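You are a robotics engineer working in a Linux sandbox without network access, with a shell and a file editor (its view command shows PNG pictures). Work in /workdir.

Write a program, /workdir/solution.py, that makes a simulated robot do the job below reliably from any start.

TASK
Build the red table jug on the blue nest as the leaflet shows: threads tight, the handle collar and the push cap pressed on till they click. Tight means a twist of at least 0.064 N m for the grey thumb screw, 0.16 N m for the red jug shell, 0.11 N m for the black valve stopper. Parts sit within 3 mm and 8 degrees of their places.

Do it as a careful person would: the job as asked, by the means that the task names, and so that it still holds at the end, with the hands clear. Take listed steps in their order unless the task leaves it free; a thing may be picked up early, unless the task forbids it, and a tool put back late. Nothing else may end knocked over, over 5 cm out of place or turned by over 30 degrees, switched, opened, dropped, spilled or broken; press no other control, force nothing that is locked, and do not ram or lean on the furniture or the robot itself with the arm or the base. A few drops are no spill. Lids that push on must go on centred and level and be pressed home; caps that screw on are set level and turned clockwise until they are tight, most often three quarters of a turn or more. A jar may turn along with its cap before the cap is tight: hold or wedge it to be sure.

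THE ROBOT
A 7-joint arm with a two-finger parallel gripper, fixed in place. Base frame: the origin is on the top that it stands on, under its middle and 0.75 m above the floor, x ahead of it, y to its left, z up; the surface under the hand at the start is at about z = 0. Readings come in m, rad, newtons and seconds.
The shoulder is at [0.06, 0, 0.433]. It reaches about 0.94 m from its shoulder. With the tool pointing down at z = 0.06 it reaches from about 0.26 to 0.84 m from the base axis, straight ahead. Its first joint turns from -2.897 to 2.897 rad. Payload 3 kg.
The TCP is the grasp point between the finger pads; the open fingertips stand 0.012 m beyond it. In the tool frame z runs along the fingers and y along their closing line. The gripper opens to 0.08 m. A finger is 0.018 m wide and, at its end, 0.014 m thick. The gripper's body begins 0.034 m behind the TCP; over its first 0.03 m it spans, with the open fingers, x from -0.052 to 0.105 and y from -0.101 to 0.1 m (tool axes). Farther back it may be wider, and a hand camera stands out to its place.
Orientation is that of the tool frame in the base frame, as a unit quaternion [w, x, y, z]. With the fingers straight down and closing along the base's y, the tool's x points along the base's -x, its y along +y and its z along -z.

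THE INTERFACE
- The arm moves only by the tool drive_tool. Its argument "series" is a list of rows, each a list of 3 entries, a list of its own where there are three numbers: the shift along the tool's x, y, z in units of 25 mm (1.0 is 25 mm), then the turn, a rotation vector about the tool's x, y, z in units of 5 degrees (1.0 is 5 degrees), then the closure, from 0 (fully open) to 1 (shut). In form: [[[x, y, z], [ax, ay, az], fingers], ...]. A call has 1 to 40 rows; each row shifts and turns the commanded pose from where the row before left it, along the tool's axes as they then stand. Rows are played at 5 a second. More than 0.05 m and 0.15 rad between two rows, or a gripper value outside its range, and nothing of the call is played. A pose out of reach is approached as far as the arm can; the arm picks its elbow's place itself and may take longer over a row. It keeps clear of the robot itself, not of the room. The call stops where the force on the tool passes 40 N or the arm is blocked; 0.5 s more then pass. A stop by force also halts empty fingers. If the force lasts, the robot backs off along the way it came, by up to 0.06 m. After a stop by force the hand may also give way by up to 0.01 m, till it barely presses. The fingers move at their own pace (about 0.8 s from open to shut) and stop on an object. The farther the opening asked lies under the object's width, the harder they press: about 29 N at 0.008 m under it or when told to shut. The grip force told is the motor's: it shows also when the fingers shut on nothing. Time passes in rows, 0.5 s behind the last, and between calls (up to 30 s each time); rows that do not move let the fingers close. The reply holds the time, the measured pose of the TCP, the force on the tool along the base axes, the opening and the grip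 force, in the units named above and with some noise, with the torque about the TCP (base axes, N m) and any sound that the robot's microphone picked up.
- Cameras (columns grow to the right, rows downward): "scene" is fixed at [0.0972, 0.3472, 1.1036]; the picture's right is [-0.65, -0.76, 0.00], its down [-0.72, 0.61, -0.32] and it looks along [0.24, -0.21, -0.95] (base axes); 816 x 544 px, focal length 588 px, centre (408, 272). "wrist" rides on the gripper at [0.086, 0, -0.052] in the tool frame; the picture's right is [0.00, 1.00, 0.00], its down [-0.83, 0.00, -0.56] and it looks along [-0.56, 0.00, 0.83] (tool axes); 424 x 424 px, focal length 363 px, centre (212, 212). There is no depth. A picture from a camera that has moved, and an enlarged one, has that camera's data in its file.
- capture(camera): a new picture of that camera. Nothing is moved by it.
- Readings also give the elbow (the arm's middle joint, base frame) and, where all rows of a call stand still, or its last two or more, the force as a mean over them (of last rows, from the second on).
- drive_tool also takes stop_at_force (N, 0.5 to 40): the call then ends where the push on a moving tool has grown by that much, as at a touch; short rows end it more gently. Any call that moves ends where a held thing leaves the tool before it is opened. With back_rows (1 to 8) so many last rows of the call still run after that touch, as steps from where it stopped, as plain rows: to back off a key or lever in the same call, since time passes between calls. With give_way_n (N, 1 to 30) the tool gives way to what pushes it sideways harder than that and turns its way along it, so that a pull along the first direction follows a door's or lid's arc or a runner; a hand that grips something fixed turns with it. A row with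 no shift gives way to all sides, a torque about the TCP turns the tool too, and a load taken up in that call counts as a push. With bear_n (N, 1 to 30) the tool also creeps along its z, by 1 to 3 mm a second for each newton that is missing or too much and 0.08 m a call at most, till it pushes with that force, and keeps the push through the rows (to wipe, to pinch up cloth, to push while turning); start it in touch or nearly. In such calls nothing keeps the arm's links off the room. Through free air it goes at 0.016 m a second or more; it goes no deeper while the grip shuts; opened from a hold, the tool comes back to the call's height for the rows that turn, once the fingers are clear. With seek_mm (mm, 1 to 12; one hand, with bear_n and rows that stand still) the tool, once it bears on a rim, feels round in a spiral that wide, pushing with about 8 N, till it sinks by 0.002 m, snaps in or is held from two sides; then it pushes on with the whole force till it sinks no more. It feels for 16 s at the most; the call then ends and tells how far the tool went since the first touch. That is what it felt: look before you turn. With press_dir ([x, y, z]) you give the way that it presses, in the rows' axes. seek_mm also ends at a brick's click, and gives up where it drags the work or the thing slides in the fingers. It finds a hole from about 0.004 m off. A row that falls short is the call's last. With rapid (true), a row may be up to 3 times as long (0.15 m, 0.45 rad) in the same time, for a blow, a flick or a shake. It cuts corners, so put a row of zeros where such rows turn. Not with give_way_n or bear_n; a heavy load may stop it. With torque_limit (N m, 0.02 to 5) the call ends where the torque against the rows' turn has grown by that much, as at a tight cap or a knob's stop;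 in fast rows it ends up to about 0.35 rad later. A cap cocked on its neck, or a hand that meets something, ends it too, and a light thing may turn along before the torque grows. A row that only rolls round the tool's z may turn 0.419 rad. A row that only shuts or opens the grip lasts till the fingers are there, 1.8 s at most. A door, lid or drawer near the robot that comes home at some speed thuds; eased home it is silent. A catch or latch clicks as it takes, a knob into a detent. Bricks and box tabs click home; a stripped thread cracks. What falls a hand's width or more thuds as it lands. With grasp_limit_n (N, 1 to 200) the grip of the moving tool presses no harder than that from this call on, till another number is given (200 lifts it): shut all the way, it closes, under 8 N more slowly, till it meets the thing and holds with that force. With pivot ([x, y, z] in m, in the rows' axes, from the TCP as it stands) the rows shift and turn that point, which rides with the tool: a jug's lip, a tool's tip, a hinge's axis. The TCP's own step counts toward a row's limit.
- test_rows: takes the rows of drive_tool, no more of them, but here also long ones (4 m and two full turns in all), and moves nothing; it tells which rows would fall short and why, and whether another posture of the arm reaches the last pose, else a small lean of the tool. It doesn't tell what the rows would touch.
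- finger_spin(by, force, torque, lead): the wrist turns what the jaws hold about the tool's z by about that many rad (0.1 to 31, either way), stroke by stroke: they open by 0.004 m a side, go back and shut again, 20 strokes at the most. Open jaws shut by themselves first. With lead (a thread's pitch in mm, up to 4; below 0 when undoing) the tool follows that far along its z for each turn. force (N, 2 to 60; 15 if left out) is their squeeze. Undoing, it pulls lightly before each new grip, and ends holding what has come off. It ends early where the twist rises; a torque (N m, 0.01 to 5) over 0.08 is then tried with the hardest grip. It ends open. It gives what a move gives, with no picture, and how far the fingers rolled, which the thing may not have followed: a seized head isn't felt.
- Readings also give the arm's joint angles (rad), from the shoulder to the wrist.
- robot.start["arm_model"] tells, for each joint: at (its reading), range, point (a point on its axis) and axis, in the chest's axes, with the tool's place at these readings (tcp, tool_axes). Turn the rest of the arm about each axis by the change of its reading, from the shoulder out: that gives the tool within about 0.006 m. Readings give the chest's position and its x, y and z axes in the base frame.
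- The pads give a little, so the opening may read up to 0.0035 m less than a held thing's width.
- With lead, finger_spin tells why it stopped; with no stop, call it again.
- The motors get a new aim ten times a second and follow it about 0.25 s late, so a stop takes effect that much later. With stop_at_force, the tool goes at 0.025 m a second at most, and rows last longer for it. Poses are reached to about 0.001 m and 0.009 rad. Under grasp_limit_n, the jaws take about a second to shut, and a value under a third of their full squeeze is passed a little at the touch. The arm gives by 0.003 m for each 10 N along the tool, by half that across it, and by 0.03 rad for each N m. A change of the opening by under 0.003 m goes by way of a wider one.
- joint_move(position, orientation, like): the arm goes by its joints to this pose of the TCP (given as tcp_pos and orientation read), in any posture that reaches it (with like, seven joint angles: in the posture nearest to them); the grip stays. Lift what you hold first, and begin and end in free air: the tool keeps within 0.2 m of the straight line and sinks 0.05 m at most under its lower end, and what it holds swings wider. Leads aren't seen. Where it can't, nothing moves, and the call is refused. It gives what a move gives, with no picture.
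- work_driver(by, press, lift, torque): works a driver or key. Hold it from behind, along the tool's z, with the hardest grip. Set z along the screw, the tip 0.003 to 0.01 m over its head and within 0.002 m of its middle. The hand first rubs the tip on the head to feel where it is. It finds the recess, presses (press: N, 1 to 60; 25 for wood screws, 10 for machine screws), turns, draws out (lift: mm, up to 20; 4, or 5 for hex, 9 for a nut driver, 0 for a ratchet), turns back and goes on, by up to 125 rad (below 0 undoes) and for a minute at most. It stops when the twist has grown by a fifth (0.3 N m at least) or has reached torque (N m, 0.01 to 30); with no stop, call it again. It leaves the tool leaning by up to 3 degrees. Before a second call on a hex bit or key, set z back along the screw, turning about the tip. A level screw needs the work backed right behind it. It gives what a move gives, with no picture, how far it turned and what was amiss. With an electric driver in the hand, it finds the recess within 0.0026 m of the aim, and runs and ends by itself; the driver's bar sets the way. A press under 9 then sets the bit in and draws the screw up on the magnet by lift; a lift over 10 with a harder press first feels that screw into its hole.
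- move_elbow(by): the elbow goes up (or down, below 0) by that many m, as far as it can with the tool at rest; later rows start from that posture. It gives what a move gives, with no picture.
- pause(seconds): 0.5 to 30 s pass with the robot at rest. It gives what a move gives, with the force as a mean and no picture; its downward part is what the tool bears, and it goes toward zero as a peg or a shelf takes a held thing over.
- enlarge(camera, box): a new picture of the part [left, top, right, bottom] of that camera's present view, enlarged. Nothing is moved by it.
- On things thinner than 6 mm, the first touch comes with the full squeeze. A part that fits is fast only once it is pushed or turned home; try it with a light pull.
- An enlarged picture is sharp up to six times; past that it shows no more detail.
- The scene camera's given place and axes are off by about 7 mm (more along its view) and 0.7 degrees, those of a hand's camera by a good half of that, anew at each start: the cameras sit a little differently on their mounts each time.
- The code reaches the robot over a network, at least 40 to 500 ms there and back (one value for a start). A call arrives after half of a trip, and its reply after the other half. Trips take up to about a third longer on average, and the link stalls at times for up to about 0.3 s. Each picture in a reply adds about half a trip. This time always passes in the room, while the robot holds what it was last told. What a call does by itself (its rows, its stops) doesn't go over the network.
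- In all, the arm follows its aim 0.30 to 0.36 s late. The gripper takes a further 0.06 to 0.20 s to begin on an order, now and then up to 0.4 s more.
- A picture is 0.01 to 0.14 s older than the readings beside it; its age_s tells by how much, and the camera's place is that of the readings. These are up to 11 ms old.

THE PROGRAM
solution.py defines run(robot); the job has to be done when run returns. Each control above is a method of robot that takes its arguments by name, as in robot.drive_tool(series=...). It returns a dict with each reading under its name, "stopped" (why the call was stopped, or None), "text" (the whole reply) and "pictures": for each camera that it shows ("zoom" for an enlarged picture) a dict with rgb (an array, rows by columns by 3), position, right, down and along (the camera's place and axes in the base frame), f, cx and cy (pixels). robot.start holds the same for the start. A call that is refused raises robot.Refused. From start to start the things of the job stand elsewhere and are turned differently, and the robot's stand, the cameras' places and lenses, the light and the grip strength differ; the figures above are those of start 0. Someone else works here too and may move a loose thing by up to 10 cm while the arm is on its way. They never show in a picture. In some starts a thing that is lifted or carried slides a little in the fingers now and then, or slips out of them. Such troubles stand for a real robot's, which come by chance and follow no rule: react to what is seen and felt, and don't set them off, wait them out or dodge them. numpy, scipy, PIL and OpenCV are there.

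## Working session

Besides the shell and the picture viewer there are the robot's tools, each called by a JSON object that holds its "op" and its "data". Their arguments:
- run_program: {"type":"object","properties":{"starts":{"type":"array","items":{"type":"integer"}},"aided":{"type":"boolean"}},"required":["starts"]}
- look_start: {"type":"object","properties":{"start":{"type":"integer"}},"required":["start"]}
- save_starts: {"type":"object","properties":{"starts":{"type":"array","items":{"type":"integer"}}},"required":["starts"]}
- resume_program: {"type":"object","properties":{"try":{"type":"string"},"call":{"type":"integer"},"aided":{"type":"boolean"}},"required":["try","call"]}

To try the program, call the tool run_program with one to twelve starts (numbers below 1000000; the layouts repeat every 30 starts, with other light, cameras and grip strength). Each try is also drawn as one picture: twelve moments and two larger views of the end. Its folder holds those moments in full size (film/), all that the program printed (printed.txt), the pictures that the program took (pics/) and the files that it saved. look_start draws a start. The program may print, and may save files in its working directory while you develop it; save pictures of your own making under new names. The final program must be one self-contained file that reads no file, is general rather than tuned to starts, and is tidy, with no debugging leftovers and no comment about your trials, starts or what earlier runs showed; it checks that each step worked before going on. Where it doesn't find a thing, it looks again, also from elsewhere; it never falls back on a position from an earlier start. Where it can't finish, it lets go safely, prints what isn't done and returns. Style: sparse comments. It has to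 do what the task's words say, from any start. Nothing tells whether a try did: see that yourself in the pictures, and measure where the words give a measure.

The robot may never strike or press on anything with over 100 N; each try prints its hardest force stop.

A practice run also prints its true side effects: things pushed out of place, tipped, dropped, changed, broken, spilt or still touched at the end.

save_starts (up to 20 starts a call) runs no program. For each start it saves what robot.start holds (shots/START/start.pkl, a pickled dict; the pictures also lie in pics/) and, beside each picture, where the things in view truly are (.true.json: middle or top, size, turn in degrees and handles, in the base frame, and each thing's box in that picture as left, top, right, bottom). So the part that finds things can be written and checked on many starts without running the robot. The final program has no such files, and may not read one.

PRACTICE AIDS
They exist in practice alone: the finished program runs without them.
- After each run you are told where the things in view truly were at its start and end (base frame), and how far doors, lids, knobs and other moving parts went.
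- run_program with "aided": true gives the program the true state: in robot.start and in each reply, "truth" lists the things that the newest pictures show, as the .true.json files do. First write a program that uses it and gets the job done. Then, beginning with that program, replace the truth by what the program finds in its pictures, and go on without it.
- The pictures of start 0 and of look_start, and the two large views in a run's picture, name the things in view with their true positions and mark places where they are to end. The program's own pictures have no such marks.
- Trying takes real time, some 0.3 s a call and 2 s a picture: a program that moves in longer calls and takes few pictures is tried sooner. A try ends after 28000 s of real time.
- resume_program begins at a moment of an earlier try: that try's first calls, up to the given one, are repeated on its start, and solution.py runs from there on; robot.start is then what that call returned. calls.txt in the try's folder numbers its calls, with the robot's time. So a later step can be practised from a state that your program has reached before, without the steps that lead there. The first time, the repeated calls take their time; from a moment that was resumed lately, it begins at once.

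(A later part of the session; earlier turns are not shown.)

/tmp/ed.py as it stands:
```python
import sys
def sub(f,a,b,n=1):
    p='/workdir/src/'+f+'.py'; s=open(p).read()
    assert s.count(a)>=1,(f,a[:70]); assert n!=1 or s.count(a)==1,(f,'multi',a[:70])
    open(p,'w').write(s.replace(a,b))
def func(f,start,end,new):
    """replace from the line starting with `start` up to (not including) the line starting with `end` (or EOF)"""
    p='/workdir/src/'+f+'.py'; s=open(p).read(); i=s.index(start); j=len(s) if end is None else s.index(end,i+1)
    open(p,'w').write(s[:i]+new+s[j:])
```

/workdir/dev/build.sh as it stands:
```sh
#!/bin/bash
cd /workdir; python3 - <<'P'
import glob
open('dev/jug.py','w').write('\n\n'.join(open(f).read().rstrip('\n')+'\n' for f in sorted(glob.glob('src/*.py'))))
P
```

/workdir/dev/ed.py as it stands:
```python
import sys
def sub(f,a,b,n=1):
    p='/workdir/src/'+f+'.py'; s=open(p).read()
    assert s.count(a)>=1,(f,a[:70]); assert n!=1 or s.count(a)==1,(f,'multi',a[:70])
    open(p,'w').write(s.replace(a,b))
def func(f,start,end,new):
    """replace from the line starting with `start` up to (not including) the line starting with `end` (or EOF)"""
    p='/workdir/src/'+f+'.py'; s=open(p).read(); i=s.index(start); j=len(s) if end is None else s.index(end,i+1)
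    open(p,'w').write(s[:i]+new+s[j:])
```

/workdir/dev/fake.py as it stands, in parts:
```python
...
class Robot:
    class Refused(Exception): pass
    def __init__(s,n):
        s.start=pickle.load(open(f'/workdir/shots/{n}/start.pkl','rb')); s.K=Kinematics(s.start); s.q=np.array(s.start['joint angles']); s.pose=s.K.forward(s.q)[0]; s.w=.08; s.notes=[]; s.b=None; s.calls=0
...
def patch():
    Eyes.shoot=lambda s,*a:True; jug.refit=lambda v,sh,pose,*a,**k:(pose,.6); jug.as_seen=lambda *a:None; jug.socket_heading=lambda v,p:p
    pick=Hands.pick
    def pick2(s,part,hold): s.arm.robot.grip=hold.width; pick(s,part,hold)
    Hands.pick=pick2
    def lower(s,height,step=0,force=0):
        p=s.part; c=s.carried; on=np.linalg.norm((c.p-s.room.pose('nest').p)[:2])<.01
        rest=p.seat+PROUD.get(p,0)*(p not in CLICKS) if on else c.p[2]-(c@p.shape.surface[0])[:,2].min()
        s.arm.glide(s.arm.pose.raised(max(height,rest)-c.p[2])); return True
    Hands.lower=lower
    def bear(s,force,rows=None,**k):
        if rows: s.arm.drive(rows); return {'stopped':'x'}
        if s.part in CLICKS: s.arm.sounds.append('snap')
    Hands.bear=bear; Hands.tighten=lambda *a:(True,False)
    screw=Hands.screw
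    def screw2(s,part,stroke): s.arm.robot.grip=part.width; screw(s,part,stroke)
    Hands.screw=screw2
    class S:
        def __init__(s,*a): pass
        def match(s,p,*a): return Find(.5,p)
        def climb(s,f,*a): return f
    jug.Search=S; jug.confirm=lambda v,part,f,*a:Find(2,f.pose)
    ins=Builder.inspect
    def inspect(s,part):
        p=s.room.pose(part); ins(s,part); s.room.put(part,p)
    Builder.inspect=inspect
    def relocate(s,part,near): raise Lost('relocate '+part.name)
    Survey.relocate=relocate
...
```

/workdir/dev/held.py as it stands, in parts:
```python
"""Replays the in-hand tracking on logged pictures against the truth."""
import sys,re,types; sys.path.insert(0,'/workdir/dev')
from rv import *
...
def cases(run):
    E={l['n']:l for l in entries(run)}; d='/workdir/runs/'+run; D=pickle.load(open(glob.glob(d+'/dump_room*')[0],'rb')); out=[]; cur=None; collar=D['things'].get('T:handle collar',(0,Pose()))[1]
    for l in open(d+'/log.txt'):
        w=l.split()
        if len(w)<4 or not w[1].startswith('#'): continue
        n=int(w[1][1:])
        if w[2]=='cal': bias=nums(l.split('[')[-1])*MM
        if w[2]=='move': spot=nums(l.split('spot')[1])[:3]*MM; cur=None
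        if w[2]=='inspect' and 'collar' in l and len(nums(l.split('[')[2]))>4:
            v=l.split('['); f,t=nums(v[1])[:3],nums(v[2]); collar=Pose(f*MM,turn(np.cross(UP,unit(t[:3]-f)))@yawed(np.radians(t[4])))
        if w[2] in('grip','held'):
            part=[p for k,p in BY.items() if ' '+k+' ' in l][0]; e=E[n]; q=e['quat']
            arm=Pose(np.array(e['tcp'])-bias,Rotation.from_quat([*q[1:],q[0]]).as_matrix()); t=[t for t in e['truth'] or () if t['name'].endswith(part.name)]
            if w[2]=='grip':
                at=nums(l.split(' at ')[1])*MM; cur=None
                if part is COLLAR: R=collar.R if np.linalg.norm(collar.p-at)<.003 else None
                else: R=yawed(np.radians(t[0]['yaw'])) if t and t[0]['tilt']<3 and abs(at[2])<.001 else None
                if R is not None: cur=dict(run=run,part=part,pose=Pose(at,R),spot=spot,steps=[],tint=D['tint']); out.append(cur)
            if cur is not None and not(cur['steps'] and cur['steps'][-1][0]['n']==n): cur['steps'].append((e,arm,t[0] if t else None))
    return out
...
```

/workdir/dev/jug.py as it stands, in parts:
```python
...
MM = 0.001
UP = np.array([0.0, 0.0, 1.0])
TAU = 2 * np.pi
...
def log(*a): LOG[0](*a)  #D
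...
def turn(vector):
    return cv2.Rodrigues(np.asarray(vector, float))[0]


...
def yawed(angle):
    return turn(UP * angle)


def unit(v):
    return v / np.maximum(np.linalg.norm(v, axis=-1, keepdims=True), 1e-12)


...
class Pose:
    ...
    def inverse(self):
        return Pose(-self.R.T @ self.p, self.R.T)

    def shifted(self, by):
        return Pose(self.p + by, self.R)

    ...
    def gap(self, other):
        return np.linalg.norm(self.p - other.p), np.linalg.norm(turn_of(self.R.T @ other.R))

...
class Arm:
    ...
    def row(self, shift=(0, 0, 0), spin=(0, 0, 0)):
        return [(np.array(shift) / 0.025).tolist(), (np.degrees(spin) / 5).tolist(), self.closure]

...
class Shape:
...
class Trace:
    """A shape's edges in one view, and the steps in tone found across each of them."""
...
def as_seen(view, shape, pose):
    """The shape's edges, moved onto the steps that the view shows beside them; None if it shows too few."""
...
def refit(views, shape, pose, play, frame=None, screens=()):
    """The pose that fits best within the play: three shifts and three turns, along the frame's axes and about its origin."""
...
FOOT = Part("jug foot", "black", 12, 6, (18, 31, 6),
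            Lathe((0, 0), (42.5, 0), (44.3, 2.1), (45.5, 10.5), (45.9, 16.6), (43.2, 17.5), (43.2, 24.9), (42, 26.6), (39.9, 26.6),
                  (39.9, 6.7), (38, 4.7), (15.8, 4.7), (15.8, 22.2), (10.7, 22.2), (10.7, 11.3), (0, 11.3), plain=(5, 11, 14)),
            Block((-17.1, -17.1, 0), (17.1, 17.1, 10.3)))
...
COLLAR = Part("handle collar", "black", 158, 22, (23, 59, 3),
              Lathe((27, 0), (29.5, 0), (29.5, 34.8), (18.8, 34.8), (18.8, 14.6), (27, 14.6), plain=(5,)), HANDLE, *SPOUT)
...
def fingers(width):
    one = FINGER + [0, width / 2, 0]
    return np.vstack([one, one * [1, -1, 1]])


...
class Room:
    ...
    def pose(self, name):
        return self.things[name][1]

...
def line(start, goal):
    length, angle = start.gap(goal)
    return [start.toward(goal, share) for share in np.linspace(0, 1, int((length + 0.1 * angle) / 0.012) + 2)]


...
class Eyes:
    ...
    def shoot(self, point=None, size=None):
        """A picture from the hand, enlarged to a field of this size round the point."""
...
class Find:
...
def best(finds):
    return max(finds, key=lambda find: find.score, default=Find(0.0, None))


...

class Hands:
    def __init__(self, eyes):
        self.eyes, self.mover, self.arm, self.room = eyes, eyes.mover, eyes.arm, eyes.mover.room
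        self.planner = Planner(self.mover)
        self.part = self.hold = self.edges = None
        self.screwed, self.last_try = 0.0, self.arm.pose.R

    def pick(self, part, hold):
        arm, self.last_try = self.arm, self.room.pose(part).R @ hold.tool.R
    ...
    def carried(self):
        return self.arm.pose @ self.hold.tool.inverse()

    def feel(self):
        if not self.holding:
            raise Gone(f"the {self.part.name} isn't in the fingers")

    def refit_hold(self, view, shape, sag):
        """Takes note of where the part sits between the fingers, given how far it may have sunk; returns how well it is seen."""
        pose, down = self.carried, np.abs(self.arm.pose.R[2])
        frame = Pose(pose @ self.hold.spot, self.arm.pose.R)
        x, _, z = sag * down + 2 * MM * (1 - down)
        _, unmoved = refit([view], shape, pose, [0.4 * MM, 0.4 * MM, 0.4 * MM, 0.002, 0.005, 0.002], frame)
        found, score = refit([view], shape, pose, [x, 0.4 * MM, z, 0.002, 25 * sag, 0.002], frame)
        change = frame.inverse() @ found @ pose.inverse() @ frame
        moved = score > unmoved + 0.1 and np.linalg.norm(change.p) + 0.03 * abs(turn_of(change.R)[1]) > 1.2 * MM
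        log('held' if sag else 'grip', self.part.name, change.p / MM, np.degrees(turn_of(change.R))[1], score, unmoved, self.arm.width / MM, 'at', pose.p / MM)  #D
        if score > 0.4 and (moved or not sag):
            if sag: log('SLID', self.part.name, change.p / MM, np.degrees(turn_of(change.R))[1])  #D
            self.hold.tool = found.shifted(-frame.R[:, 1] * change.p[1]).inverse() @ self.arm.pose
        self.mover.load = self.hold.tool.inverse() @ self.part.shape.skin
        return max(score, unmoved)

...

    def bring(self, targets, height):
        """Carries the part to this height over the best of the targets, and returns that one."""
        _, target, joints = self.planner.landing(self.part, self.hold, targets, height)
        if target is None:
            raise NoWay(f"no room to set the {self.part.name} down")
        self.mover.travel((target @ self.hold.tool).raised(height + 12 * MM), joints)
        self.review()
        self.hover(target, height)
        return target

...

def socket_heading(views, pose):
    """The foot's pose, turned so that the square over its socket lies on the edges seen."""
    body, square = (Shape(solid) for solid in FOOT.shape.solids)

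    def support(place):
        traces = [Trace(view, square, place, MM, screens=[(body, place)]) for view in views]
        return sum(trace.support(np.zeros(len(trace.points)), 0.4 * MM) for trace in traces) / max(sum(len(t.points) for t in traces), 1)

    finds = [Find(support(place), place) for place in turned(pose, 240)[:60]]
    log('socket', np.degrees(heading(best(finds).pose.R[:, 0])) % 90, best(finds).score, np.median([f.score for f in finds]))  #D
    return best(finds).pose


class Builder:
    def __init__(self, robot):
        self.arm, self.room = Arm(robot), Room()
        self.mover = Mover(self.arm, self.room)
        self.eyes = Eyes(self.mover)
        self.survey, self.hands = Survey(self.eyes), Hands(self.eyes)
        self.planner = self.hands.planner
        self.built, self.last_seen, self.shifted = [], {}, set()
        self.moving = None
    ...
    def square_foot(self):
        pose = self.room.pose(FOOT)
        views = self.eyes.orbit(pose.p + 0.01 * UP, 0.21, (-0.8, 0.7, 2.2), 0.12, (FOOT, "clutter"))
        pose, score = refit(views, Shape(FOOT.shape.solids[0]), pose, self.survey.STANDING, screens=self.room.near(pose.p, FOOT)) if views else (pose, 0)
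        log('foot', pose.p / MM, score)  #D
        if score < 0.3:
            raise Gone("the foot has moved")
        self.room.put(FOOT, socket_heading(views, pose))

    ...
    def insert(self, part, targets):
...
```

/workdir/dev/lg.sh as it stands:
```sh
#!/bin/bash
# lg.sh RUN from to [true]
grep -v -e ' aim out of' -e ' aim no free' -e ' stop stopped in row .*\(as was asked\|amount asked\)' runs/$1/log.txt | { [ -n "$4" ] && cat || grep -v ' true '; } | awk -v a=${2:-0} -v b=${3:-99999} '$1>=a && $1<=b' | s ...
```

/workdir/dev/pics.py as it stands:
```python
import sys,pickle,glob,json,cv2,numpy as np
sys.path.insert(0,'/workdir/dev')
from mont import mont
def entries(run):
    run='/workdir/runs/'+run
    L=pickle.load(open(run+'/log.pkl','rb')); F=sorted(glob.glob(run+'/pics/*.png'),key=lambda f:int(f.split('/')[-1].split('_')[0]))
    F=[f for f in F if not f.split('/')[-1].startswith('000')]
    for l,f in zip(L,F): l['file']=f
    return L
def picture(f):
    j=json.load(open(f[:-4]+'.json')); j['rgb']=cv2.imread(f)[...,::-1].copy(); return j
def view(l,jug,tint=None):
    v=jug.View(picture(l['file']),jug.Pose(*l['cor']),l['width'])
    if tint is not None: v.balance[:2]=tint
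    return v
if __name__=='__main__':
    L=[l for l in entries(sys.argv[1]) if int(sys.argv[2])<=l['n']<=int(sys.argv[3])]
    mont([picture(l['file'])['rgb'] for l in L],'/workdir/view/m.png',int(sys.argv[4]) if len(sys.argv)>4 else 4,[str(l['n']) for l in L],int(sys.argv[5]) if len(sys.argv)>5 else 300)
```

View /workdir/view/m.png

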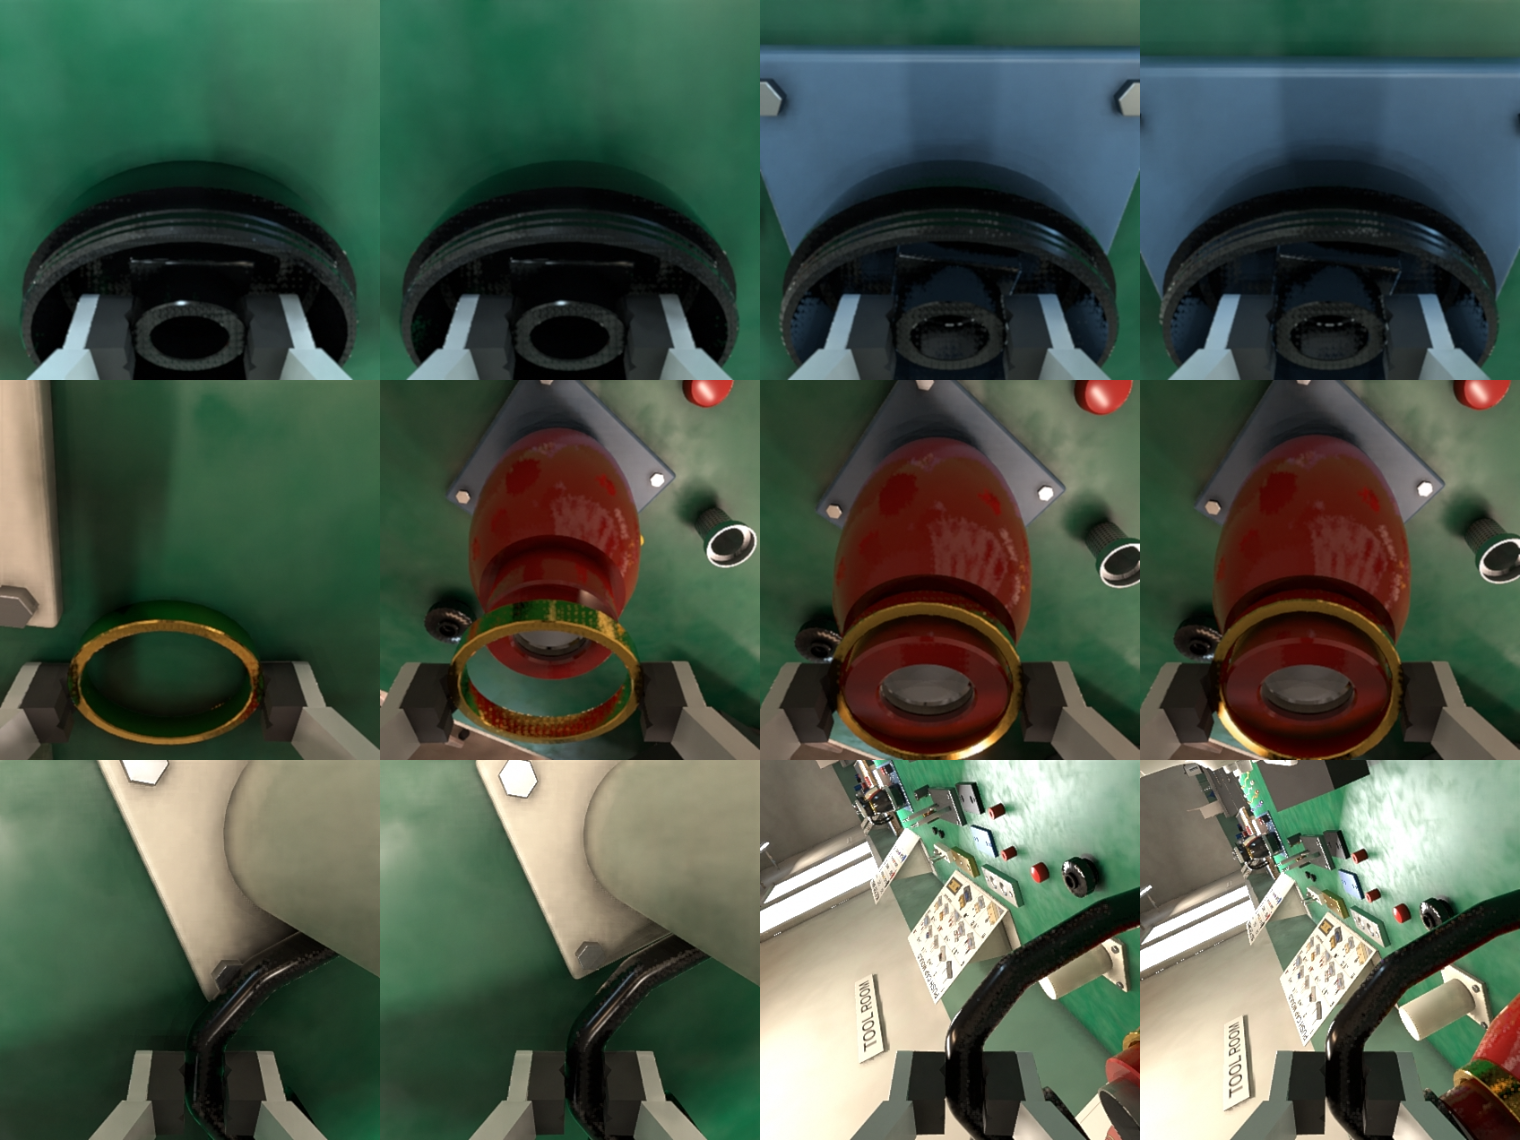

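```bash
cd /workdir; grep -h ' move handle' runs/027*/log.txt runs/031*/log.txt | awk '{print $6,$8,$9,$11,$12,$13,$14}' | sort | uniq -c | sort -k2 | tr -s ' ' | tr '\n' ';'; echo; W=140 dev/lg.sh 031_start162 780 960 true | grep -v -e ' bear ' | head -36;  W=140 dev/lg.sh 031_start172 939 1031 true | grep -v -e ' bear '
```

```text
 1 insert 0.00 0.00 [ 0. 0. 23.]; 7 insert 0.01 0.00 [ 0. 0. 23.]; 5 insert 0.02 0.00 [ 0. 0. 23.]; 1 insert 0.14 0.00 [ 0. 0. 23.]; 1 insert 0.19 0.00 [ 0. 0. 23.]; 1 insert 0.21 0.45 [-71.5 0. 6.3] 6.00; 2 insert 0.39 0.39 [ 0. 0. 23.]; 1 park 0.08 0.09 [-56. 0. 24.25] 6.00; 1 park 0.10 0.14 [0. 0. 5.] 6.00; 1 park 0.11 0.29 [0. 0. 5.] 6.00; 1 park 0.53 0.99 [0. 0. 5.] 6.00; 1 park 0.58 1.01 [0. 0. 5.] 6.00; 1 park 1.17 0.67 [ 0. 0. 23.]; 1 rest_on_neck 0.05 1.57 [ 0. 0. 12.]; 1 rest_on_neck 0.05 1.57 [0. 0. 5.] 6.00; 3 rest_on_neck 0.05 1.57 [0. 0. 9.] 6.00; 1 rest_on_neck 0.06 1.57 [0. 0. 9.] 6.00; 1 rest_on_neck 0.11 1.57 [0. 0. 5.] 6.00; 1 rest_on_neck 0.12 1.57 [0. 0. 9.] 6.00; 1 rest_on_neck 0.16 1.57 [ 0. 0. 12.]; 1 rest_on_neck 0.18 1.37 [ 0. 0. 12.]; 1 rest_on_neck 0.20 1.37 [ 0. 0. 12.]; 1 rest_on_neck 0.21 1.37 [ 0. 0. 12.]; 2 rest_on_neck 0.22 1.37 [ 0. 0. 12.]; 1 rest_on_neck 0.22 1.57 [0. 0. 9.] 6.00; 1 rest_on_neck 0.24 1.37 [ 0. 0. 12.]; 1 rest_on_neck 0.25 1.37 [ 0. 0. 12.]; 1 rest_on_neck 0.26 1.37 [ 0. 0. 12.]; 1 rest_on_neck 0.32 1.38 [-73.5 0. -55.25] 6.00; 1 rest_on_neck 0.37 1.26 [-56. 0. 24.25] 6.00; 1 rest_on_neck 0.40 0.39 [ 0. 0. 23.]; 1 rest_on_neck 0.48 1.57 [0. 0. 9.] 6.00; 1 rest_on_neck 1.00 0.59 [ 0. 0. 23.];
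780 #532 true [336. 186. 158.] -82.00 0 [135. 180.] tcp [352. 173.2 304.8]
780 #532 inspect tea strainer [336.41 185.91 135.62] top [336.77 185.4 181.12] 0.79 -105.12 [0.70]
780 #532 ===== handle collar
780 #532 move handle collar rest_on_neck slant 0.40 0.39 spot [0. 0. 23.] 6.00 0.00
790 #536 true [256. -140. 63.] 45.00 0 [7. 119.] tcp [289.1 -125.7 152. ]
790 #536 sight handle collar [-1.15 0.51 0.02] [267.39 -127.85 81.75] 0.62 0.00
792 #538 true [256. -140. 63.] 45.00 0 [7. 119.] tcp [275.5 -125.4 127.5]
792 #538 sight handle collar [-0.87 0.47 0.02] [267.67 -127.89 81.75] 0.59 0.00
800 #545 true [256. -139. 63.] 46.00 0 [7. 119.] tcp [268.1 -126.3 108. ]
800 #545 grip handle collar [-0.91 0.51 -0.07] 0.00 0.71 0.74 57.20 at [267.59 -127.07 81.75]
802 #547 true [255. -140. 85.] 46.00 0 [29. 141.] tcp [267.6 -126.7 130.4]
802 #547 held handle collar [0.21 -0.07 0.67] -0.10 0.83 0.67 57.20 at [266.33 -127.58 104.55]
808 #551 true [338. 171. 179.] 91.00 0 [123. 235.] tcp [337.8 189.1 224.8]
808 #551 held handle collar [0.95 -0.15 0.16] -0.57 0.79 0.62 57.20 at [337.09 186.91 198.96]
808 #551 SLID handle collar [0.95 -0.15 0.16] -0.57
825 #561 touch [0. 0. 0.] 11.35 [0.42 0.37 11.35] [-1.24 -1.64 2.43]
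828 #564 lead [-21.04 -20.3 0. ] [-1.29 -1.52 3.18]
830 #566 true [338. 170. 152.] 91.00 0 [96. 208.] tcp [337.3 188.1 197.4]
830 #566 held handle collar [0.6 0.14 -2.06] -0.81 0.72 0.74 57.20 at [337.12 186.65 171.04]
837 #572 touch [-0.17 -0.42 0. ] 10.56 [-0.12 -0.71 10.56] [-1.1 -0.03 2.13]
840 #575 lead [-58.43 99.42 0. ] [-0.72 -0.13 -0.52]
846 #580 touch [-0.02 0.9 0. ] 11.85 [-0.12 0.69 11.85] [-0.74 -0.93 2.24]
850 #583 lead [-19.8 -19.98 0. ] [-1.04 -1.38 2.52]
857 #588 touch [-0.06 0.87 0. ] 11.05 [-0.57 0.06 11.05] [-0.37 -1.21 2.12]
860 #591 lead [-15.78 -15.68 0. ] [-0.65 -1.34 2.8 ]
869 #598 touch [-1.31 -0.55 0. ] 10.85 [-1.73 0.64 10.85] [1.31 -1.42 2.49]
870 #600 true [335. 171. 152.] 91.00 0 [96. 209.] tcp [334.7 188.7 197.4]
870 #600 held handle collar [-0.89 -0.06 0.39] 0.83 0.72 0.72 57.20 at [334.44 187.05 171.05]
878 #606 touch [0.77 0.46 0. ] 12.45 [1.6 0.68 12.45] [-1.17 -1.04 2.32]
886 #613 touch [0.79 -0.44 0. ] 11.25 [0.51 -0.71 11.25] [-1.85 -0.03 2.31]
895 #620 touch [0.02 -0.9 0. ] 11.05 [0.28 -0.2 11.05] [-1.76 0.2 2.58]
904 #627 touch [-0.77 -0.46 0. ] 10.75 [-1.67 -1.15 10.75] [1.57 0.33 1.89]
908 #630 lead [139.28 232.73 -0. ] [0.44 0.19 -0.79]
908 #632 true [336. 169. 152.] 92.00 0 [96. 208.] tcp [335.2 186.6 197.1]
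908 #632 held handle collar [-0.69 -0.09 0.32] 0.84 0.74 0.75 57.20 at [334.78 185.12 170.75]
916 #638 touch [-0.79 0.44 0. ] 10.66 [-1.09 0.22 10.66] [-0.51 -1.35 1.79]
939 #659 true [513. 152. 158.] 42.00 0 [135. 180.] tcp [492.5 148.5 304.1]
939 #659 inspect tea strainer [512.15 152.8 135.58] top [511.65 152.93 181.08] 0.65 -74.90 [0.70]
939 #659 ===== handle collar
939 #659 move handle collar insert slant 0.21 0.45 spot [-71.5 0. 6.3] 6.00 0.00
951 #663 true [530. -74. 13.] -120.00 37 [-74. 100.] tcp [541.9 -61. 116.4]
951 #663 sight handle collar [-0.05 -1.58 0.37] [520.27 -98.17 17.52] 0.66 0.00
954 #665 true [530. -74. 13.] -120.00 37 [-74. 100.] tcp [545.9 -58.2 90.9]
954 #665 sight handle collar [-0.01 -1.4 0.21] [520.31 -97.99 17.35] 0.63 0.00
961 #672 true [531. -74. 13.] -120.00 37 [-74. 100.] tcp [547.7 -54.5 69.6]
961 #672 grip handle collar [-1.01 0.04 -0. ] -0.00 0.61 0.60 11.30 at [520.87 -98.18 17.37]
962 #674 true [530. -75. 35.] -120.00 37 [-53. 122.] tcp [546.9 -54.3 91.4]
962 #674 held handle collar [1.12 0.11 -0.13] 0.83 0.78 0.71 11.30 at [519.69 -98.84 38.91]
973 #678 true [525. 166. 177.] -135.00 1 [119. 234.] tcp [563.7 205.3 206.5]
973 #678 held handle collar [4.2 0.25 1.38] -4.31 0.71 0.53 11.30 at [512.41 152.68 197.14]
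973 #678 SLID handle collar [4.2 0.25 1.38] -4.31
988 #688 touch [0. 0. 0.] 13.73 [0.62 0.05 13.73] [0.78 0.51 2.06]
991 #691 lead [14.53 7.98 -0. ] [1.05 0.65 2.35]
992 #693 true [523. 164. 152.] -134.00 3 [92. 212.] tcp [560.2 202. 185.4]
992 #693 held handle collar [3.98 0.06 -0.53] -4.14 0.76 0.72 11.30 at [511.41 152.05 172.82]
1000 #699 touch [0.54 -0.03 0. ] 13.30 [0.9 0.12 13.3 ] [0.52 0.67 1.91]
1004 #702 lead [14.9 25.46 -0. ] [0.76 1.06 1.91]
1017 #711 touch [1.27 0.59 0. ] 4.98 [2.21 0.87 4.98] [0.05 0.83 1.56]
1020 #714 lead [-11.34 -39.8 0. ] [-0.08 0.71 1.81]
1031 #722 HEARD snap
```

```bash
cd /workdir; W=150 dev/lg.sh 031_start154 1152 1200 true | head -20;  W=150 dev/lg.sh 031_start163 1210 1312 true | grep -v ' bear ' | head -36;
```

```text
1152 #752 true [407. 117. 196.] -43.00 0 [182. 210.] tcp [415.5 115.3 282. ]
1152 #752 inspect valve stopper [406.58 115.93 182.73] top [406.79 116.11 211.32] 0.55 -14.87 [0.69]
1152 #752 ===== valve pin
1152 #752 move valve pin insert slant 0.39 0.39 spot [0. 0. 26.5] 6.00 0.00
1171 #756 true [483. 154. 15.] -32.00 0 [0. 30.] tcp [505.6 166.9 78.9]
1171 #756 sight valve pin [0.25 -0.09 0. ] [482.87 152.49 0. ] 0.63 0.00
1173 #758 true [483. 154. 15.] -32.00 0 [0. 30.] tcp [496.1 163.2 54.1]
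1173 #758 sight valve pin [0.37 -0.06 -0. ] [482.98 152.52 -0. ] 0.61 0.00
1180 #765 true [483. 153. 15.] -32.00 2 [0. 30.] tcp [490. 157.5 32.5]
1180 #765 grip valve pin [-0.79 0.08 0.04] -0.00 0.64 0.62 12.90 at [483.34 152.02 0. ]
1182 #767 true [482. 153. 37.] -32.00 2 [22. 53.] tcp [489.3 157.4 54.5]
1182 #767 held valve pin [0.33 -0.01 -0.1 ] 0.10 0.84 0.83 12.90 at [481.97 151.47 22.28]
1182 #767 TROUBLE NoWay no room to set the valve pin down
1188 #772 true [392. 334. 38.] -32.00 2 [23. 53.] tcp [399.4 338.3 55.3]
1188 #772 held valve pin [-0.42 -0.25 0.24] -0.32 0.82 0.81 12.90 at [392.13 332.39 23.06]
1198 #779 move valve pin insert slant 0.00 0.00 spot [0. 0. 26.5] 6.00 0.00
1210 #801 true [204. 471. 158.] -56.00 0 [135. 180.] tcp [205.1 478.9 251.2]
1210 #801 inspect tea strainer [204.76 470.02 135.56] top [204.26 470.11 181.06] 0.64 179.95 [0.72]
1210 #801 ===== handle collar
1210 #801 move handle collar rest_on_neck slant 0.48 1.57 spot [0. 0. 9.] 6.00 0.00
1239 #805 true [381. 107. 24.] 104.00 91 [-25. 74.] tcp [412.7 107.5 82.3]
1239 #805 sight handle collar [0.74 0.59 0.47] [397.11 128.57 29.16] 0.58 0.00
1242 #807 true [381. 107. 24.] 104.00 91 [-25. 74.] tcp [408.6 117.2 54.5]
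1242 #807 sight handle collar [0.63 0.45 0.93] [397. 128.44 29.62] 0.56 0.00
1247 #811 true [382. 107. 25.] 104.00 92 [-26. 75.] tcp [406.5 126.8 37.2]
1247 #811 grip handle collar [-0.57 0.52 0.2 ] 0.00 0.48 0.56 57.10 at [397.09 128.06 29.4 ]
1249 #813 true [382. 107. 47.] 104.00 92 [-3. 98.] tcp [406.3 126.9 59.4]
1249 #813 held handle collar [-0.24 0.07 -0.17] 0.03 0.79 0.79 57.10 at [397.42 128.4 51.41]
1249 #813 TROUBLE NoWay no room to set the handle collar down
1257 #818 true [477. 18. 46.] 135.00 90 [-2. 95.] tcp [487.5 47.5 58.9]
1257 #818 held handle collar [-0.36 -0.13 -0.22] 0.08 0.78 0.78 57.10 at [479.01 43.91 50.68]
1277 #830 true [478. 18. 25.] 135.00 91 [-25. 75.] tcp [497.2 38.6 235.6]
1281 #833 true [478. 18. 25.] 135.00 91 [-25. 75.] tcp [496.9 28.1 235.5]
1284 #836 true [478. 18. 25.] 135.00 91 [-25. 75.] tcp [417.2 24.9 219.2]
1288 #839 true [478. 18. 25.] 135.00 91 [-25. 75.] tcp [494.2 48.6 235.7]
1288 #839 accept handle collar 1.22 [479.67 42.72 29.14] [0.3 0.95 -0.04]
1288 #839 move handle collar rest_on_neck slant 0.22 1.57 spot [0. 0. 9.] 6.00 0.00
1310 #843 true [455. 48. 24.] 114.00 90 [-24. 72.] tcp [477.3 60.7 86.4]
1310 #843 sight handle collar [4.67 -1.84 0.34] [484.34 40.88 29.49] 0.04 0.00
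1310 #843 TROUBLE Gone the handle collar has moved
```

```bash
cd /workdir; cat > /tmp/t10.py <<'P'
import re,glob,numpy as np,collections
def nums(s): return np.array([float(x) for x in re.findall(r'-?\d+\.?\d*',s)])
S=collections.defaultdict(list)
for f in sorted(glob.glob('/workdir/runs/0[23][017]_*/log.txt')):
    seq=[];part=None
    def flush():
        if len(seq)>1 and seq[-1][0]<min(s[0] for s in seq[:-1])-2:
            for h,o,F,lead in seq[:-1]:
                d=seq[-1][1]-o; 
                if np.linalg.norm(d)>.6:
                    d/=np.linalg.norm(d)
                    if np.linalg.norm(F[:2])>1.1: S[part,'force'].append(F[:2]@d/np.linalg.norm(F[:2]))
                    if lead is not None: S[part,'torque'].append(lead@d/np.linalg.norm(lead)*(-1 if part in('screw','liner','strainer','stopper','pin') else 1))
        seq.clear()
    for l in open(f):
        w=l.split()
        if len(w)<3: continue
        if w[2] in('move','inspect','TROUBLE'):
            flush()
            if w[2]=='move': part=re.search(r'(\w+) \w+ slant',l)[1]
        if w[2]=='touch': v=nums(l.split('touch')[1]); seq.append([v[3],v[4:6],v[7:10],None])
        if w[2]=='lead' and seq:
            v=nums(l.split('lead')[1])
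            if v[5]>1.5 and np.linalg.norm(v[:2])*v[5]>35: seq[-1][3]=v[:2]
for k,v in sorted(S.items()): print(k,len(v),np.round(np.mean(v),2),np.round(v,1)[:24])
P
python3 /tmp/t10.py;  W=140 dev/lg.sh 031_start162 916 960 | grep touch
```

```text
('collar', 'force') 42 0.24 [-0.7 -0.8 -1.  -1.  -0.9 -0.3 -0.8 -0.4 -1.  -1.  -0.5 -0.4 -0.9  1.
  1.   0.9  0.7  0.4  0.4  0.   0.2  0.  -0.7  1. ]
('collar', 'torque') 33 0.54 [ 0.8  0.8  1.   1.   0.5  0.8  1.   0.9  0.9  0.8  0.3 -0.4  0.7  1.
 -0.3  1.   0.2  1.   1.   1.   1.   0.9  0.6 -0.2]
('cushion', 'force') 3 0.97 [1.  1.  0.9]
('foot', 'force') 2 0.89 [0.8 1. ]
('foot', 'torque') 1 0.6 [0.6]
('gasket', 'force') 3 0.92 [0.9 0.9 1. ]
('pin', 'force') 3 0.02 [ 0.9 -1.   0.1]
('ring', 'force') 12 0.36 [-0.5  0.   0.8  1.  -0.8  0.5  0.7  1.   0.4 -0.4  0.9  0.7]
('ring', 'torque') 8 -0.13 [-0.7 -0.5 -1.  -1.   0.9  0.8  0.4  0. ]
('screw', 'force') 1 0.98 [1.]
('stopper', 'force') 1 -0.96 [-1.]
916 #638 touch [-0.79 0.44 0. ] 10.66 [-1.09 0.22 10.66] [-0.51 -1.35 1.79]
925 #645 touch [-0.03 1.8 0. ] 11.36 [0.56 0.58 11.36] [-0.8 -0.88 1.92]
937 #654 touch [-0.41 -0.26 0. ] 8.66 [-0.29 -0.24 8.66] [-0.95 -0.89 2.58]
949 #663 touch [-0.51 -1.2 0. ] 2.24 [-1.25 -1.11 2.24] [0.4 0.5 -1.1]
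```

```bash
cd /workdir; python3 - <<'P'
import sys; sys.path.insert(0,'/workdir/dev')
from ed import *
func('k_build','def socket_heading','class Builder','')
func('j_hands','class Hands:','    def __init__','''def socket_headings(views, pose, angles):
    """The foot's pose turned by each of the angles, scored by how well the square over its socket lies on the edges seen."""
    body, square = (Shape(solid) for solid in FOOT.shape.solids)
    for angle in angles:
        place = pose @ Pose(R=yawed(angle))
        traces = [Trace(view, square, place, MM, screens=[(body, place)]) for view in views]
        support = sum(trace.support(np.zeros(len(trace.points)), 0.4 * MM) for trace in traces)
        yield Find(support / max(sum(len(trace.points) for trace in traces), 1), place)


class Hands:
''')
sub('k_build','socket_heading(views, pose))','best(socket_headings(views, pose, np.radians(np.arange(0, 90, 1.5)))).pose)')
func('j_hands','    def refit_hold','    def bring','''    def seatings(self, view, shape, play, swings=(0,)):
        """Fits of the held part, from where it is thought to sit and swung from there about the closing line."""
        frame = Pose(self.carried @ self.hold.spot, self.arm.pose.R)
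        for swing in swings:
            guess = frame @ Pose(R=turn([0, swing, 0])) @ frame.inverse() @ self.carried
            found, score = refit([view], shape, guess, np.maximum(play, [0.4 * MM] * 3 + [0.002] * 3), frame)
            yield Find(score - 0.06 * abs(swing), found)

    def reseat(self, pose):
        """Takes the pose for that of the held part, but keeps it midway between the fingers."""
        across = self.arm.pose.R[:, 1]
        aside = across @ (pose @ self.hold.spot - self.carried @ self.hold.spot)
        self.hold.tool = pose.shifted(-aside * across).inverse() @ self.arm.pose
        self.mover.load = self.hold.tool.inverse() @ self.part.shape.skin

    def take_note(self):
        """Notes how the part sits and looks between the fingers."""
        view, shape, self.hung = self.eyes.shoot(), self.part.shape, np.abs(self.arm.pose.R[2])
        find = best(self.seatings(view, shape, np.r_[2 * MM * (1 - self.hung) * [1, 0, 1], 0, 0, 0]))
        log('grip', self.part.name, (find.pose.p - self.carried.p) / MM, find.score, self.arm.width / MM, 'at', self.carried.p / MM)  #D
        self.reseat(find.pose if find.score > 0.4 else self.carried)
        self.edges = as_seen(view, shape, self.carried) or shape

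    def review(self):
        """Compares how the part sits between the fingers with how it sat. It may have sunk, swung or spun."""
        self.feel()
        part, view, hanging = self.part, self.eyes.shoot(), np.abs(self.arm.pose.R[2])
        down, self.hung = np.maximum(self.hung, hanging), hanging
        spin = 0.1 * np.abs(self.hold.tool.R[2]) * (part is COLLAR)
        for shape, sag, swings, gain in ((self.edges, 8 * MM, (0,), 0.1), (part.shape, 10 * MM, (0, -0.25, 0.25), 0.07)):
            play = np.r_[(sag * down + 2 * MM * (1 - down)) * [1, 0, 1], spin + [0, 0.2, 0]]
            still, find = best(self.seatings(view, shape, np.zeros(6))), best(self.seatings(view, shape, play, swings))
            shift, angle = find.pose.gap(self.carried)
            log('held', part.name, (find.pose.p - self.carried.p) / MM, np.degrees(angle), find.score, still.score, self.arm.width / MM, 'at', self.carried.p / MM)  #D
            if find.score > max(0.4, still.score + gain) and shift + 0.03 * angle > 1.2 * MM:
                log('SLID', part.name, (find.pose.p - self.carried.p) / MM, np.degrees(angle))  #D
                self.reseat(find.pose)
            if max(find.score, still.score) > 0.52:
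                break
        if part is FOOT:
            finds = list(socket_headings([view], self.carried, np.radians(np.arange(-12, 13) * 1.5)))
            log('spin', np.array([f.score for f in finds[::2]]))  #D
            if best(finds).score > finds[12].score + 0.12:
                self.reseat(best(finds).pose)

''')
sub('j_hands','self.part = self.hold = self.edges = None','self.part = self.hold = self.edges = self.hung = None')
s=open('dev/held.py').read()
s=s.replace("        if w[2] in('grip','held'):","""        if w[2]=='accept' and 'collar' in l and 'None' not in l and collar is not None and n>100:
            v=l.split('['); row=unit(nums(v[2])[:3]); collar=Pose(nums(v[1])[:3]*MM,turn(unit(np.cross(row,UP))*np.arccos(row[2]))); free=True
        if w[2] in('grip','held'):""").replace("out=[]; cur=None;","out=[]; cur=None; free=False;")
s=s.replace("                if part is COLLAR: R=","""                if part is COLLAR and free and t:
                    a=min(np.arange(0,TAU,.005),key=lambda a:np.linalg.norm((at+yawed(a)@collar.R@[-.018,0,-.019]-t[0]['centre'])[:2])); free=False
                    collar=refit([view(e,jug,D['tint'])],part.shape,Pose(at,yawed(a)@collar.R),[MM,MM,MM,.03,.03,.08])[0]
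                if part is COLLAR: R=""")
open('dev/held.py','w').write(s)
P
sed -i 's/jug.socket_heading=lambda v,p:p/jug.socket_headings=lambda v,p,a:[Find(.6,p)]*25/' dev/fake.py
bash dev/build.sh; (python3 dev/held.py all 0 > /tmp/h0.txt & python3 dev/held.py all 1 > /tmp/h1.txt; wait); cat /tmp/h0.txt /tmp/h1.txt;  python3 dev/held.py 031_start152 foot | head -12
```

```text
027_start120 handle collar 618 3/8 [ 0.86 -1.78 -1.77  0.01  0.  ]
027_start149 handle collar 589 1/4 [-0.89  2.65  0.08 -0.7   0.  ]
031_start163 handle collar 884 1/4 [-2.72  0.84  0.27 -0.27  0.  ]
031_start163 push cap 1174 1/3 [-1.49 -1.82 -1.29 -0.62  0.  ]
031_start169 trim ring 525 2/3 [ 2.37  1.   -0.47  0.08  0.  ]
031_start169 handle collar 601 7/9 [-6.34 -1.64 -1.44  1.58  0.  ]
15 of 414
027_start125 tea strainer 655 3/3 [-1.38  3.28  0.18 -0.93  0.  ]
027_start137 jug foot 110 1/3 [ 0.47 -0.86  1.31  0.07 -4.47]
027_start143 trim ring 557 1/3 [ 1.54 -1.94 -1.55  0.04  0.  ]
027_start148 valve stopper 665 1/4 [-2.63 -1.66 -1.84  4.84  0.  ]
031_start151 handle collar 718 1/18 [-0.06  2.77 -0.07 -1.45  0.  ]
031_start151 handle collar 1207 4/4 [ 0.    0.    0.   -5.77  0.  ]
031_start165 valve pin 811 7/10 [ 1.99  1.3  -1.17 14.17  0.  ]
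031_start172 handle collar 672 2/4 [ 0.27  3.39 12.22  8.22  0.  ]
20 of 429
     grip jug foot [-0.07  0.63 -0.59] 0.54 31.1 at [458.71 332.79  -0.  ]
106 [ 0.96  0.95 -0.29  0.06 -0.  ] tilt 0
     held jug foot [ 0.13 -0.21  0.22] 0.07 0.81 0.81 31.1 at [458.65 332.94  21.01]
     spin [0.42 0.38 0.39 0.47 0.5  0.57 0.68 0.64 0.56 0.42 0.4  0.29 0.38]
108 [ 0.66  0.95 -0.69  0.06 -0.  ] tilt 0
     held jug foot [ 0.01 -0.23 -0.14] 0.19 0.63 0.62 30.3 at [442.43 153.01  33.32]
     spin [0.46 0.49 0.67 0.76 0.75 0.66 0.53 0.42 0.42 0.35 0.44 0.46 0.51]
112 [ 0.45  0.99 -0.38  0.12 -2.95] tilt 0
     held jug foot [ 0.01 -0.61 -0.1 ] 0.05 0.55 0.55 30.3 at [442.19 153.39  18.01]
     spin [0.4  0.39 0.46 0.42 0.46 0.53 0.77 0.71 0.75 0.54 0.42 0.35 0.35]
127 [ 0.23  1.38  0.31  0.21 -2.95] tilt 0
     held jug foot [-0.2  -0.18 -0.14] 0.02 0.54 0.54 30.2 at [442.74 154.23  18.32]
```

```bash
cd /workdir; python3 dev/held.py 031_start165 pin | sed -e 's/  */ /g' -e 's/ at .*//' | sed -n 3,18p; python3 dev/held.py 031_start163 ring | sed -e 's/  */ /g' -e 's/ at .*//' | sed -n 5,17p; python3 dev/held.py 031_start172 collar | sed -e 's/  */ /g' -e 's/ at .*//'; python3 dev/held.py 027_start148 stopper | sed -e 's/  */ /g' -e 's/ at .*//'; python3 dev/held.py 031_start151 collar | sed -e 's/  */ /g' -e 's/ at .*//' | sed -n 13,24p
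```

```text
 held valve pin [-0.64 -0.39 0.07] 0.03 0.77 0.74 12.7
813 [ 0.19 0.24 -0.21 -0.97 0. ] tilt 1
 held valve pin [-0.42 -0.77 -0.04] 0.35 0.75 0.73 12.7
817 [ 0.4 -0.47 -0.25 -0.67 0. ] tilt 1
 held valve pin [-1.42 -1.33 1.04] 5.72 0.48 0.51 12.6
 held valve pin [ 4.8 5.02 -0.6 ] 14.27 0.56 0.47 12.6
 SLID valve pin [ 4.8 5.02 -0.6 ] 14.27
825 [ 1.99 1.3 -1.17 14.17 0. ] tilt 0
 held valve pin [2.75 2.81 0.77] 0.59 0.47 0.47 12.9
 held valve pin [-2.7 -2.7 -0.07] 3.95 0.51 0.51 12.9
860 [ 2.41 1.45 -1.48 14.33 0. ] tilt 0
 held valve pin [-1.52 -1.43 0.17] 6.34 0.49 0.45 12.9
 held valve pin [-5.38 -5.17 -1.01] 1.75 0.55 0.41 12.9
 SLID valve pin [-5.38 -5.17 -1.01] 1.75
892 [-2.29 -3.78 -1.7 12.73 0. ] tilt 0
 held valve pin [0.62 0.83 0.5 ] 4.94 0.52 0.47 12.9
 held trim ring [-0.06 0.07 -0.31] 0.13 0.66 0.65 58.5
580 [-0.19 -1.09 0.82 0.03 0. ] tilt 0
 held trim ring [-1.41 -0.7 0.01] 1.46 0.41 0.34 58.5
 held trim ring [-0.99 -0.8 0.25] 12.32 0.48 0.37 58.5
 SLID trim ring [-0.99 -0.8 0.25] 12.32
592 [ 0.19 -0.78 -0.14 -1.71 0. ] tilt 14
 held trim ring [0.39 0.42 0.39] 1.35 0.49 0.45 58.5
 held trim ring [ 0.03 0.1 -0.7 ] 0.51 0.52 0.51 58.5
632 [ 0.52 -1.07 0.36 -1.92 0. ] tilt 14
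 held trim ring [0.79 0.33 0.78] 4.24 0.53 0.31 58.4
 SLID trim ring [0.79 0.33 0.78] 4.24
664 [ 0.79 -0.65 1.36 -1.54 0. ] tilt 18
 grip handle collar [0.08 0.32 0.11] 0.54 11.3
672 [0. 0. 0. 0.6 0. ] tilt 37
 held handle collar [-2.39 -2.22 6.15] 3.0 0.76 0.69 11.3
674 [0. 0. 0. 0.67 0. ] tilt 37
 held handle collar [ 1.28 6.7 13.29] 8.57 0.69 0.58 11.3
 SLID handle collar [ 1.28 6.7 13.29] 8.57
678 [ 0.27 3.39 12.22 8.22 0. ] tilt 1
 held handle collar [ 0.24 -1.69 -3.16] 3.63 0.8 0.69 11.3
 SLID handle collar [ 0.24 -1.69 -3.16] 3.63
693 [ 0.71 2.45 9.9 -1.2 0. ] tilt 3
 grip valve stopper [ 0.04 -0.02 0.02] 0.53 47.4
665 [-1.74 -0.8 -0.68 -0.92 0. ] tilt 1
 held valve stopper [ 0.05 -0.19 -0.01] 0.07 0.75 0.75 47.4
667 [-2.34 0.1 0.02 -0.92 0. ] tilt 1
 held valve stopper [ 2.75 1.3 -7.32] 10.38 0.46 0.22 46.5
 SLID valve stopper [ 2.75 1.3 -7.32] 10.38
 held valve stopper [-3.45 -1.54 -2.67] 4.35 0.53 0.43 46.5
 SLID valve stopper [-3.45 -1.54 -2.67] 4.35
671 [-2.63 -1.66 -1.84 4.84 0. ] tilt 1
 held valve stopper [ 0.28 -0.18 0.96] 3.63 0.56 0.43 46.5
 SLID valve stopper [ 0.28 -0.18 0.96] 3.63
677 [-1.92 -1.41 -0.69 -2.05 0. ] tilt 7
 held handle collar [-0.18 -0.2 -0.06] 0.06 0.83 0.82 58.1
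720 [ 0. 0. 0. -0.47 0. ] tilt 90
 held handle collar [-3.46 4.91 -6.04] 3.24 0.61 0.31 57.1
 SLID handle collar [-3.46 4.91 -6.04] 3.24
725 [ 0.16 1.93 -0.06 1.08 0. ] tilt 1
 held handle collar [ 0.31 0.11 -0.18] 4.82 0.68 0.63 57.1
734 [-0.06 2.77 -0.07 -1.45 0. ] tilt 8
 held handle collar [0.13 0.19 0.1 ] 4.64 0.68 0.63 57.1
772 [-0.24 2.23 -0.12 -1.77 0. ] tilt 8
 held handle collar [ 0.11 0.3 -0.35] 4.96 0.69 0.65 57.1
799 [-0.05 1.98 0.12 -1.63 0. ] tilt 8
 held handle collar [ 0.98 -0.7 0.48] 4.42 0.67 0.58 57.1
```

```bash
cd /workdir; python3 - <<'P'
import sys; sys.path.insert(0,'/workdir/dev')
from ed import *
func('j_hands','def socket_headings','class Hands','''def squared(views, pose, angles):
    """The foot's pose, turned by that angle at which the square over its socket lies best on the edges seen."""
    body, square = (Shape(solid) for solid in FOOT.shape.solids)
    places, scores = [pose @ Pose(R=yawed(angle)) for angle in angles], []
    for place in places:
        traces = [Trace(view, square, place, MM, screens=[(body, place)]) for view in views]
        support = sum(trace.support(np.zeros(len(trace.points)), 0.4 * MM) for trace in traces)
        scores.append(support / max(sum(len(trace.points) for trace in traces), 1))
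    return places[np.argmax(ndimage.gaussian_filter1d(scores, 1.5) + 0.05 * (angles == 0))]


''')
sub('k_build','best(socket_headings(views, pose, np.radians(np.arange(0, 90, 1.5)))).pose)','squared(views, pose, np.radians(np.arange(1, 100, 1.5))))')
func('j_hands','        if part is FOOT:\n            finds','    def bring','''        if part is FOOT:
            self.reseat(squared([view], self.carried, np.radians(np.arange(-12, 13) * 1.5)))

''')
sub('j_hands','yield Find(score - 0.06 * abs(swing), found)','''shift, angle = (found @ Pose(self.hold.spot)).gap(self.carried @ Pose(self.hold.spot))
            yield Find(score - 3 * shift - 0.15 * angle, found)''')
sub('j_hands','(0,), 0.1), (part.shape, 10 * MM, (0, -0.25, 0.25), 0.07))','(0,), 0.07), (part.shape, 10 * MM, (0, -0.25, 0.25), 0.07))')
sub('j_hands','if max(find.score, still.score) > 0.52:','if max(find.score, still.score) > 0.46:')
sub('j_hands','max(0.4, still.score + gain)','max(0.38, still.score + 0.07)')
sub('j_hands','for shape, sag, swings, gain in ((self.edges, 8 * MM, (0,), 0.07), (part.shape, 10 * MM, (0, -0.25, 0.25), 0.07)):','for shape, sag, swings in ((self.edges, 8 * MM, (0,)), (part.shape, 10 * MM, (0, -0.25, 0.25))):')
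P
sed -i 's/jug.socket_headings=lambda v,p,a:\[Find(.6,p)\]\*25/jug.squared=lambda v,p,a:p/' dev/fake.py
bash dev/build.sh; (python3 dev/held.py all 0 > /tmp/h0.txt & python3 dev/held.py all 1 > /tmp/h1.txt; wait); cat /tmp/h0.txt /tmp/h1.txt;  python3 dev/held.py 031_start152 foot | grep tilt | head -5; python3 dev/held.py 027_start148 stopper | sed -e 's/  */ /g' -e 's/ at .*//'|tail -7; python3 - <<'P'
import sys; sys.path.insert(0,'/workdir/dev')
from pics import entries
import cv2, numpy as np
def g(run,ns): return np.hstack([cv2.resize(cv2.imread(l['file']),(380,380)) for l in entries(run) if l['n'] in ns])
cv2.imwrite('view/m.png',g('027_start148',(665,667,671,677)))
P
```

```text
027_start120 handle collar 618 3/8 [ 0.86 -1.78 -1.77  0.01  0.  ]
027_start146 valve pin 854 3/5 [ 0.14 -2.32 -1.55 -0.99  0.  ]
027_start149 handle collar 589 1/4 [-0.89  2.65  0.08 -0.7   0.  ]
031_start163 handle collar 884 1/4 [-2.72  0.84  0.27 -0.27  0.  ]
031_start163 push cap 1174 1/3 [-1.49 -1.82 -1.29 -0.62  0.  ]
031_start169 trim ring 525 2/3 [ 2.37  1.   -0.47  0.08  0.  ]
031_start169 handle collar 601 4/9 [ 0.06 -1.67  0.45 -4.14  0.  ]
15 of 414
027_start125 tea strainer 655 3/3 [-1.38  3.28  0.18 -0.93  0.  ]
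027_start137 jug foot 110 1/3 [ 0.47 -0.86  1.31  0.07 -4.47]
027_start143 trim ring 557 1/3 [ 1.54 -1.94 -1.55  0.04  0.  ]
031_start151 handle collar 718 1/18 [-0.06  2.77 -0.07 -1.45  0.  ]
031_start151 handle collar 1207 4/4 [ 0.    0.    0.   -5.77  0.  ]
031_start162 handle collar 545 4/6 [0.58 0.51 3.43 1.98 0.  ]
031_start172 handle collar 672 1/4 [-0.67  1.3   6.86 -1.15  0.  ]
15 of 429
106 [ 0.96  0.95 -0.29  0.06 -0.  ] tilt 0
108 [ 0.66  0.95 -0.69  0.06 -0.  ] tilt 0
112 [ 0.45  0.99 -0.38  0.12  0.05] tilt 0
127 [0.23 1.38 0.31 0.21 0.05] tilt 0
165 [ 0.67  1.23 -0.38  0.31  1.09] tilt 0
 held valve stopper [ 2.75 1.3 -7.32] 10.38 0.41 0.21 46.5
 SLID valve stopper [ 2.75 1.3 -7.32] 10.38
 held valve stopper [-3.26 -1.22 -1.32] 8.63 0.51 0.43 46.5
 SLID valve stopper [-3.26 -1.22 -1.32] 8.63
671 [-1.39 -1.09 -0.42 0.57 0. ] tilt 1
 held valve stopper [-0.12 -0.33 -0.35] 0.69 0.56 0.54 46.5
677 [-1.51 -1.23 -0.36 -1.41 0. ] tilt 7
```

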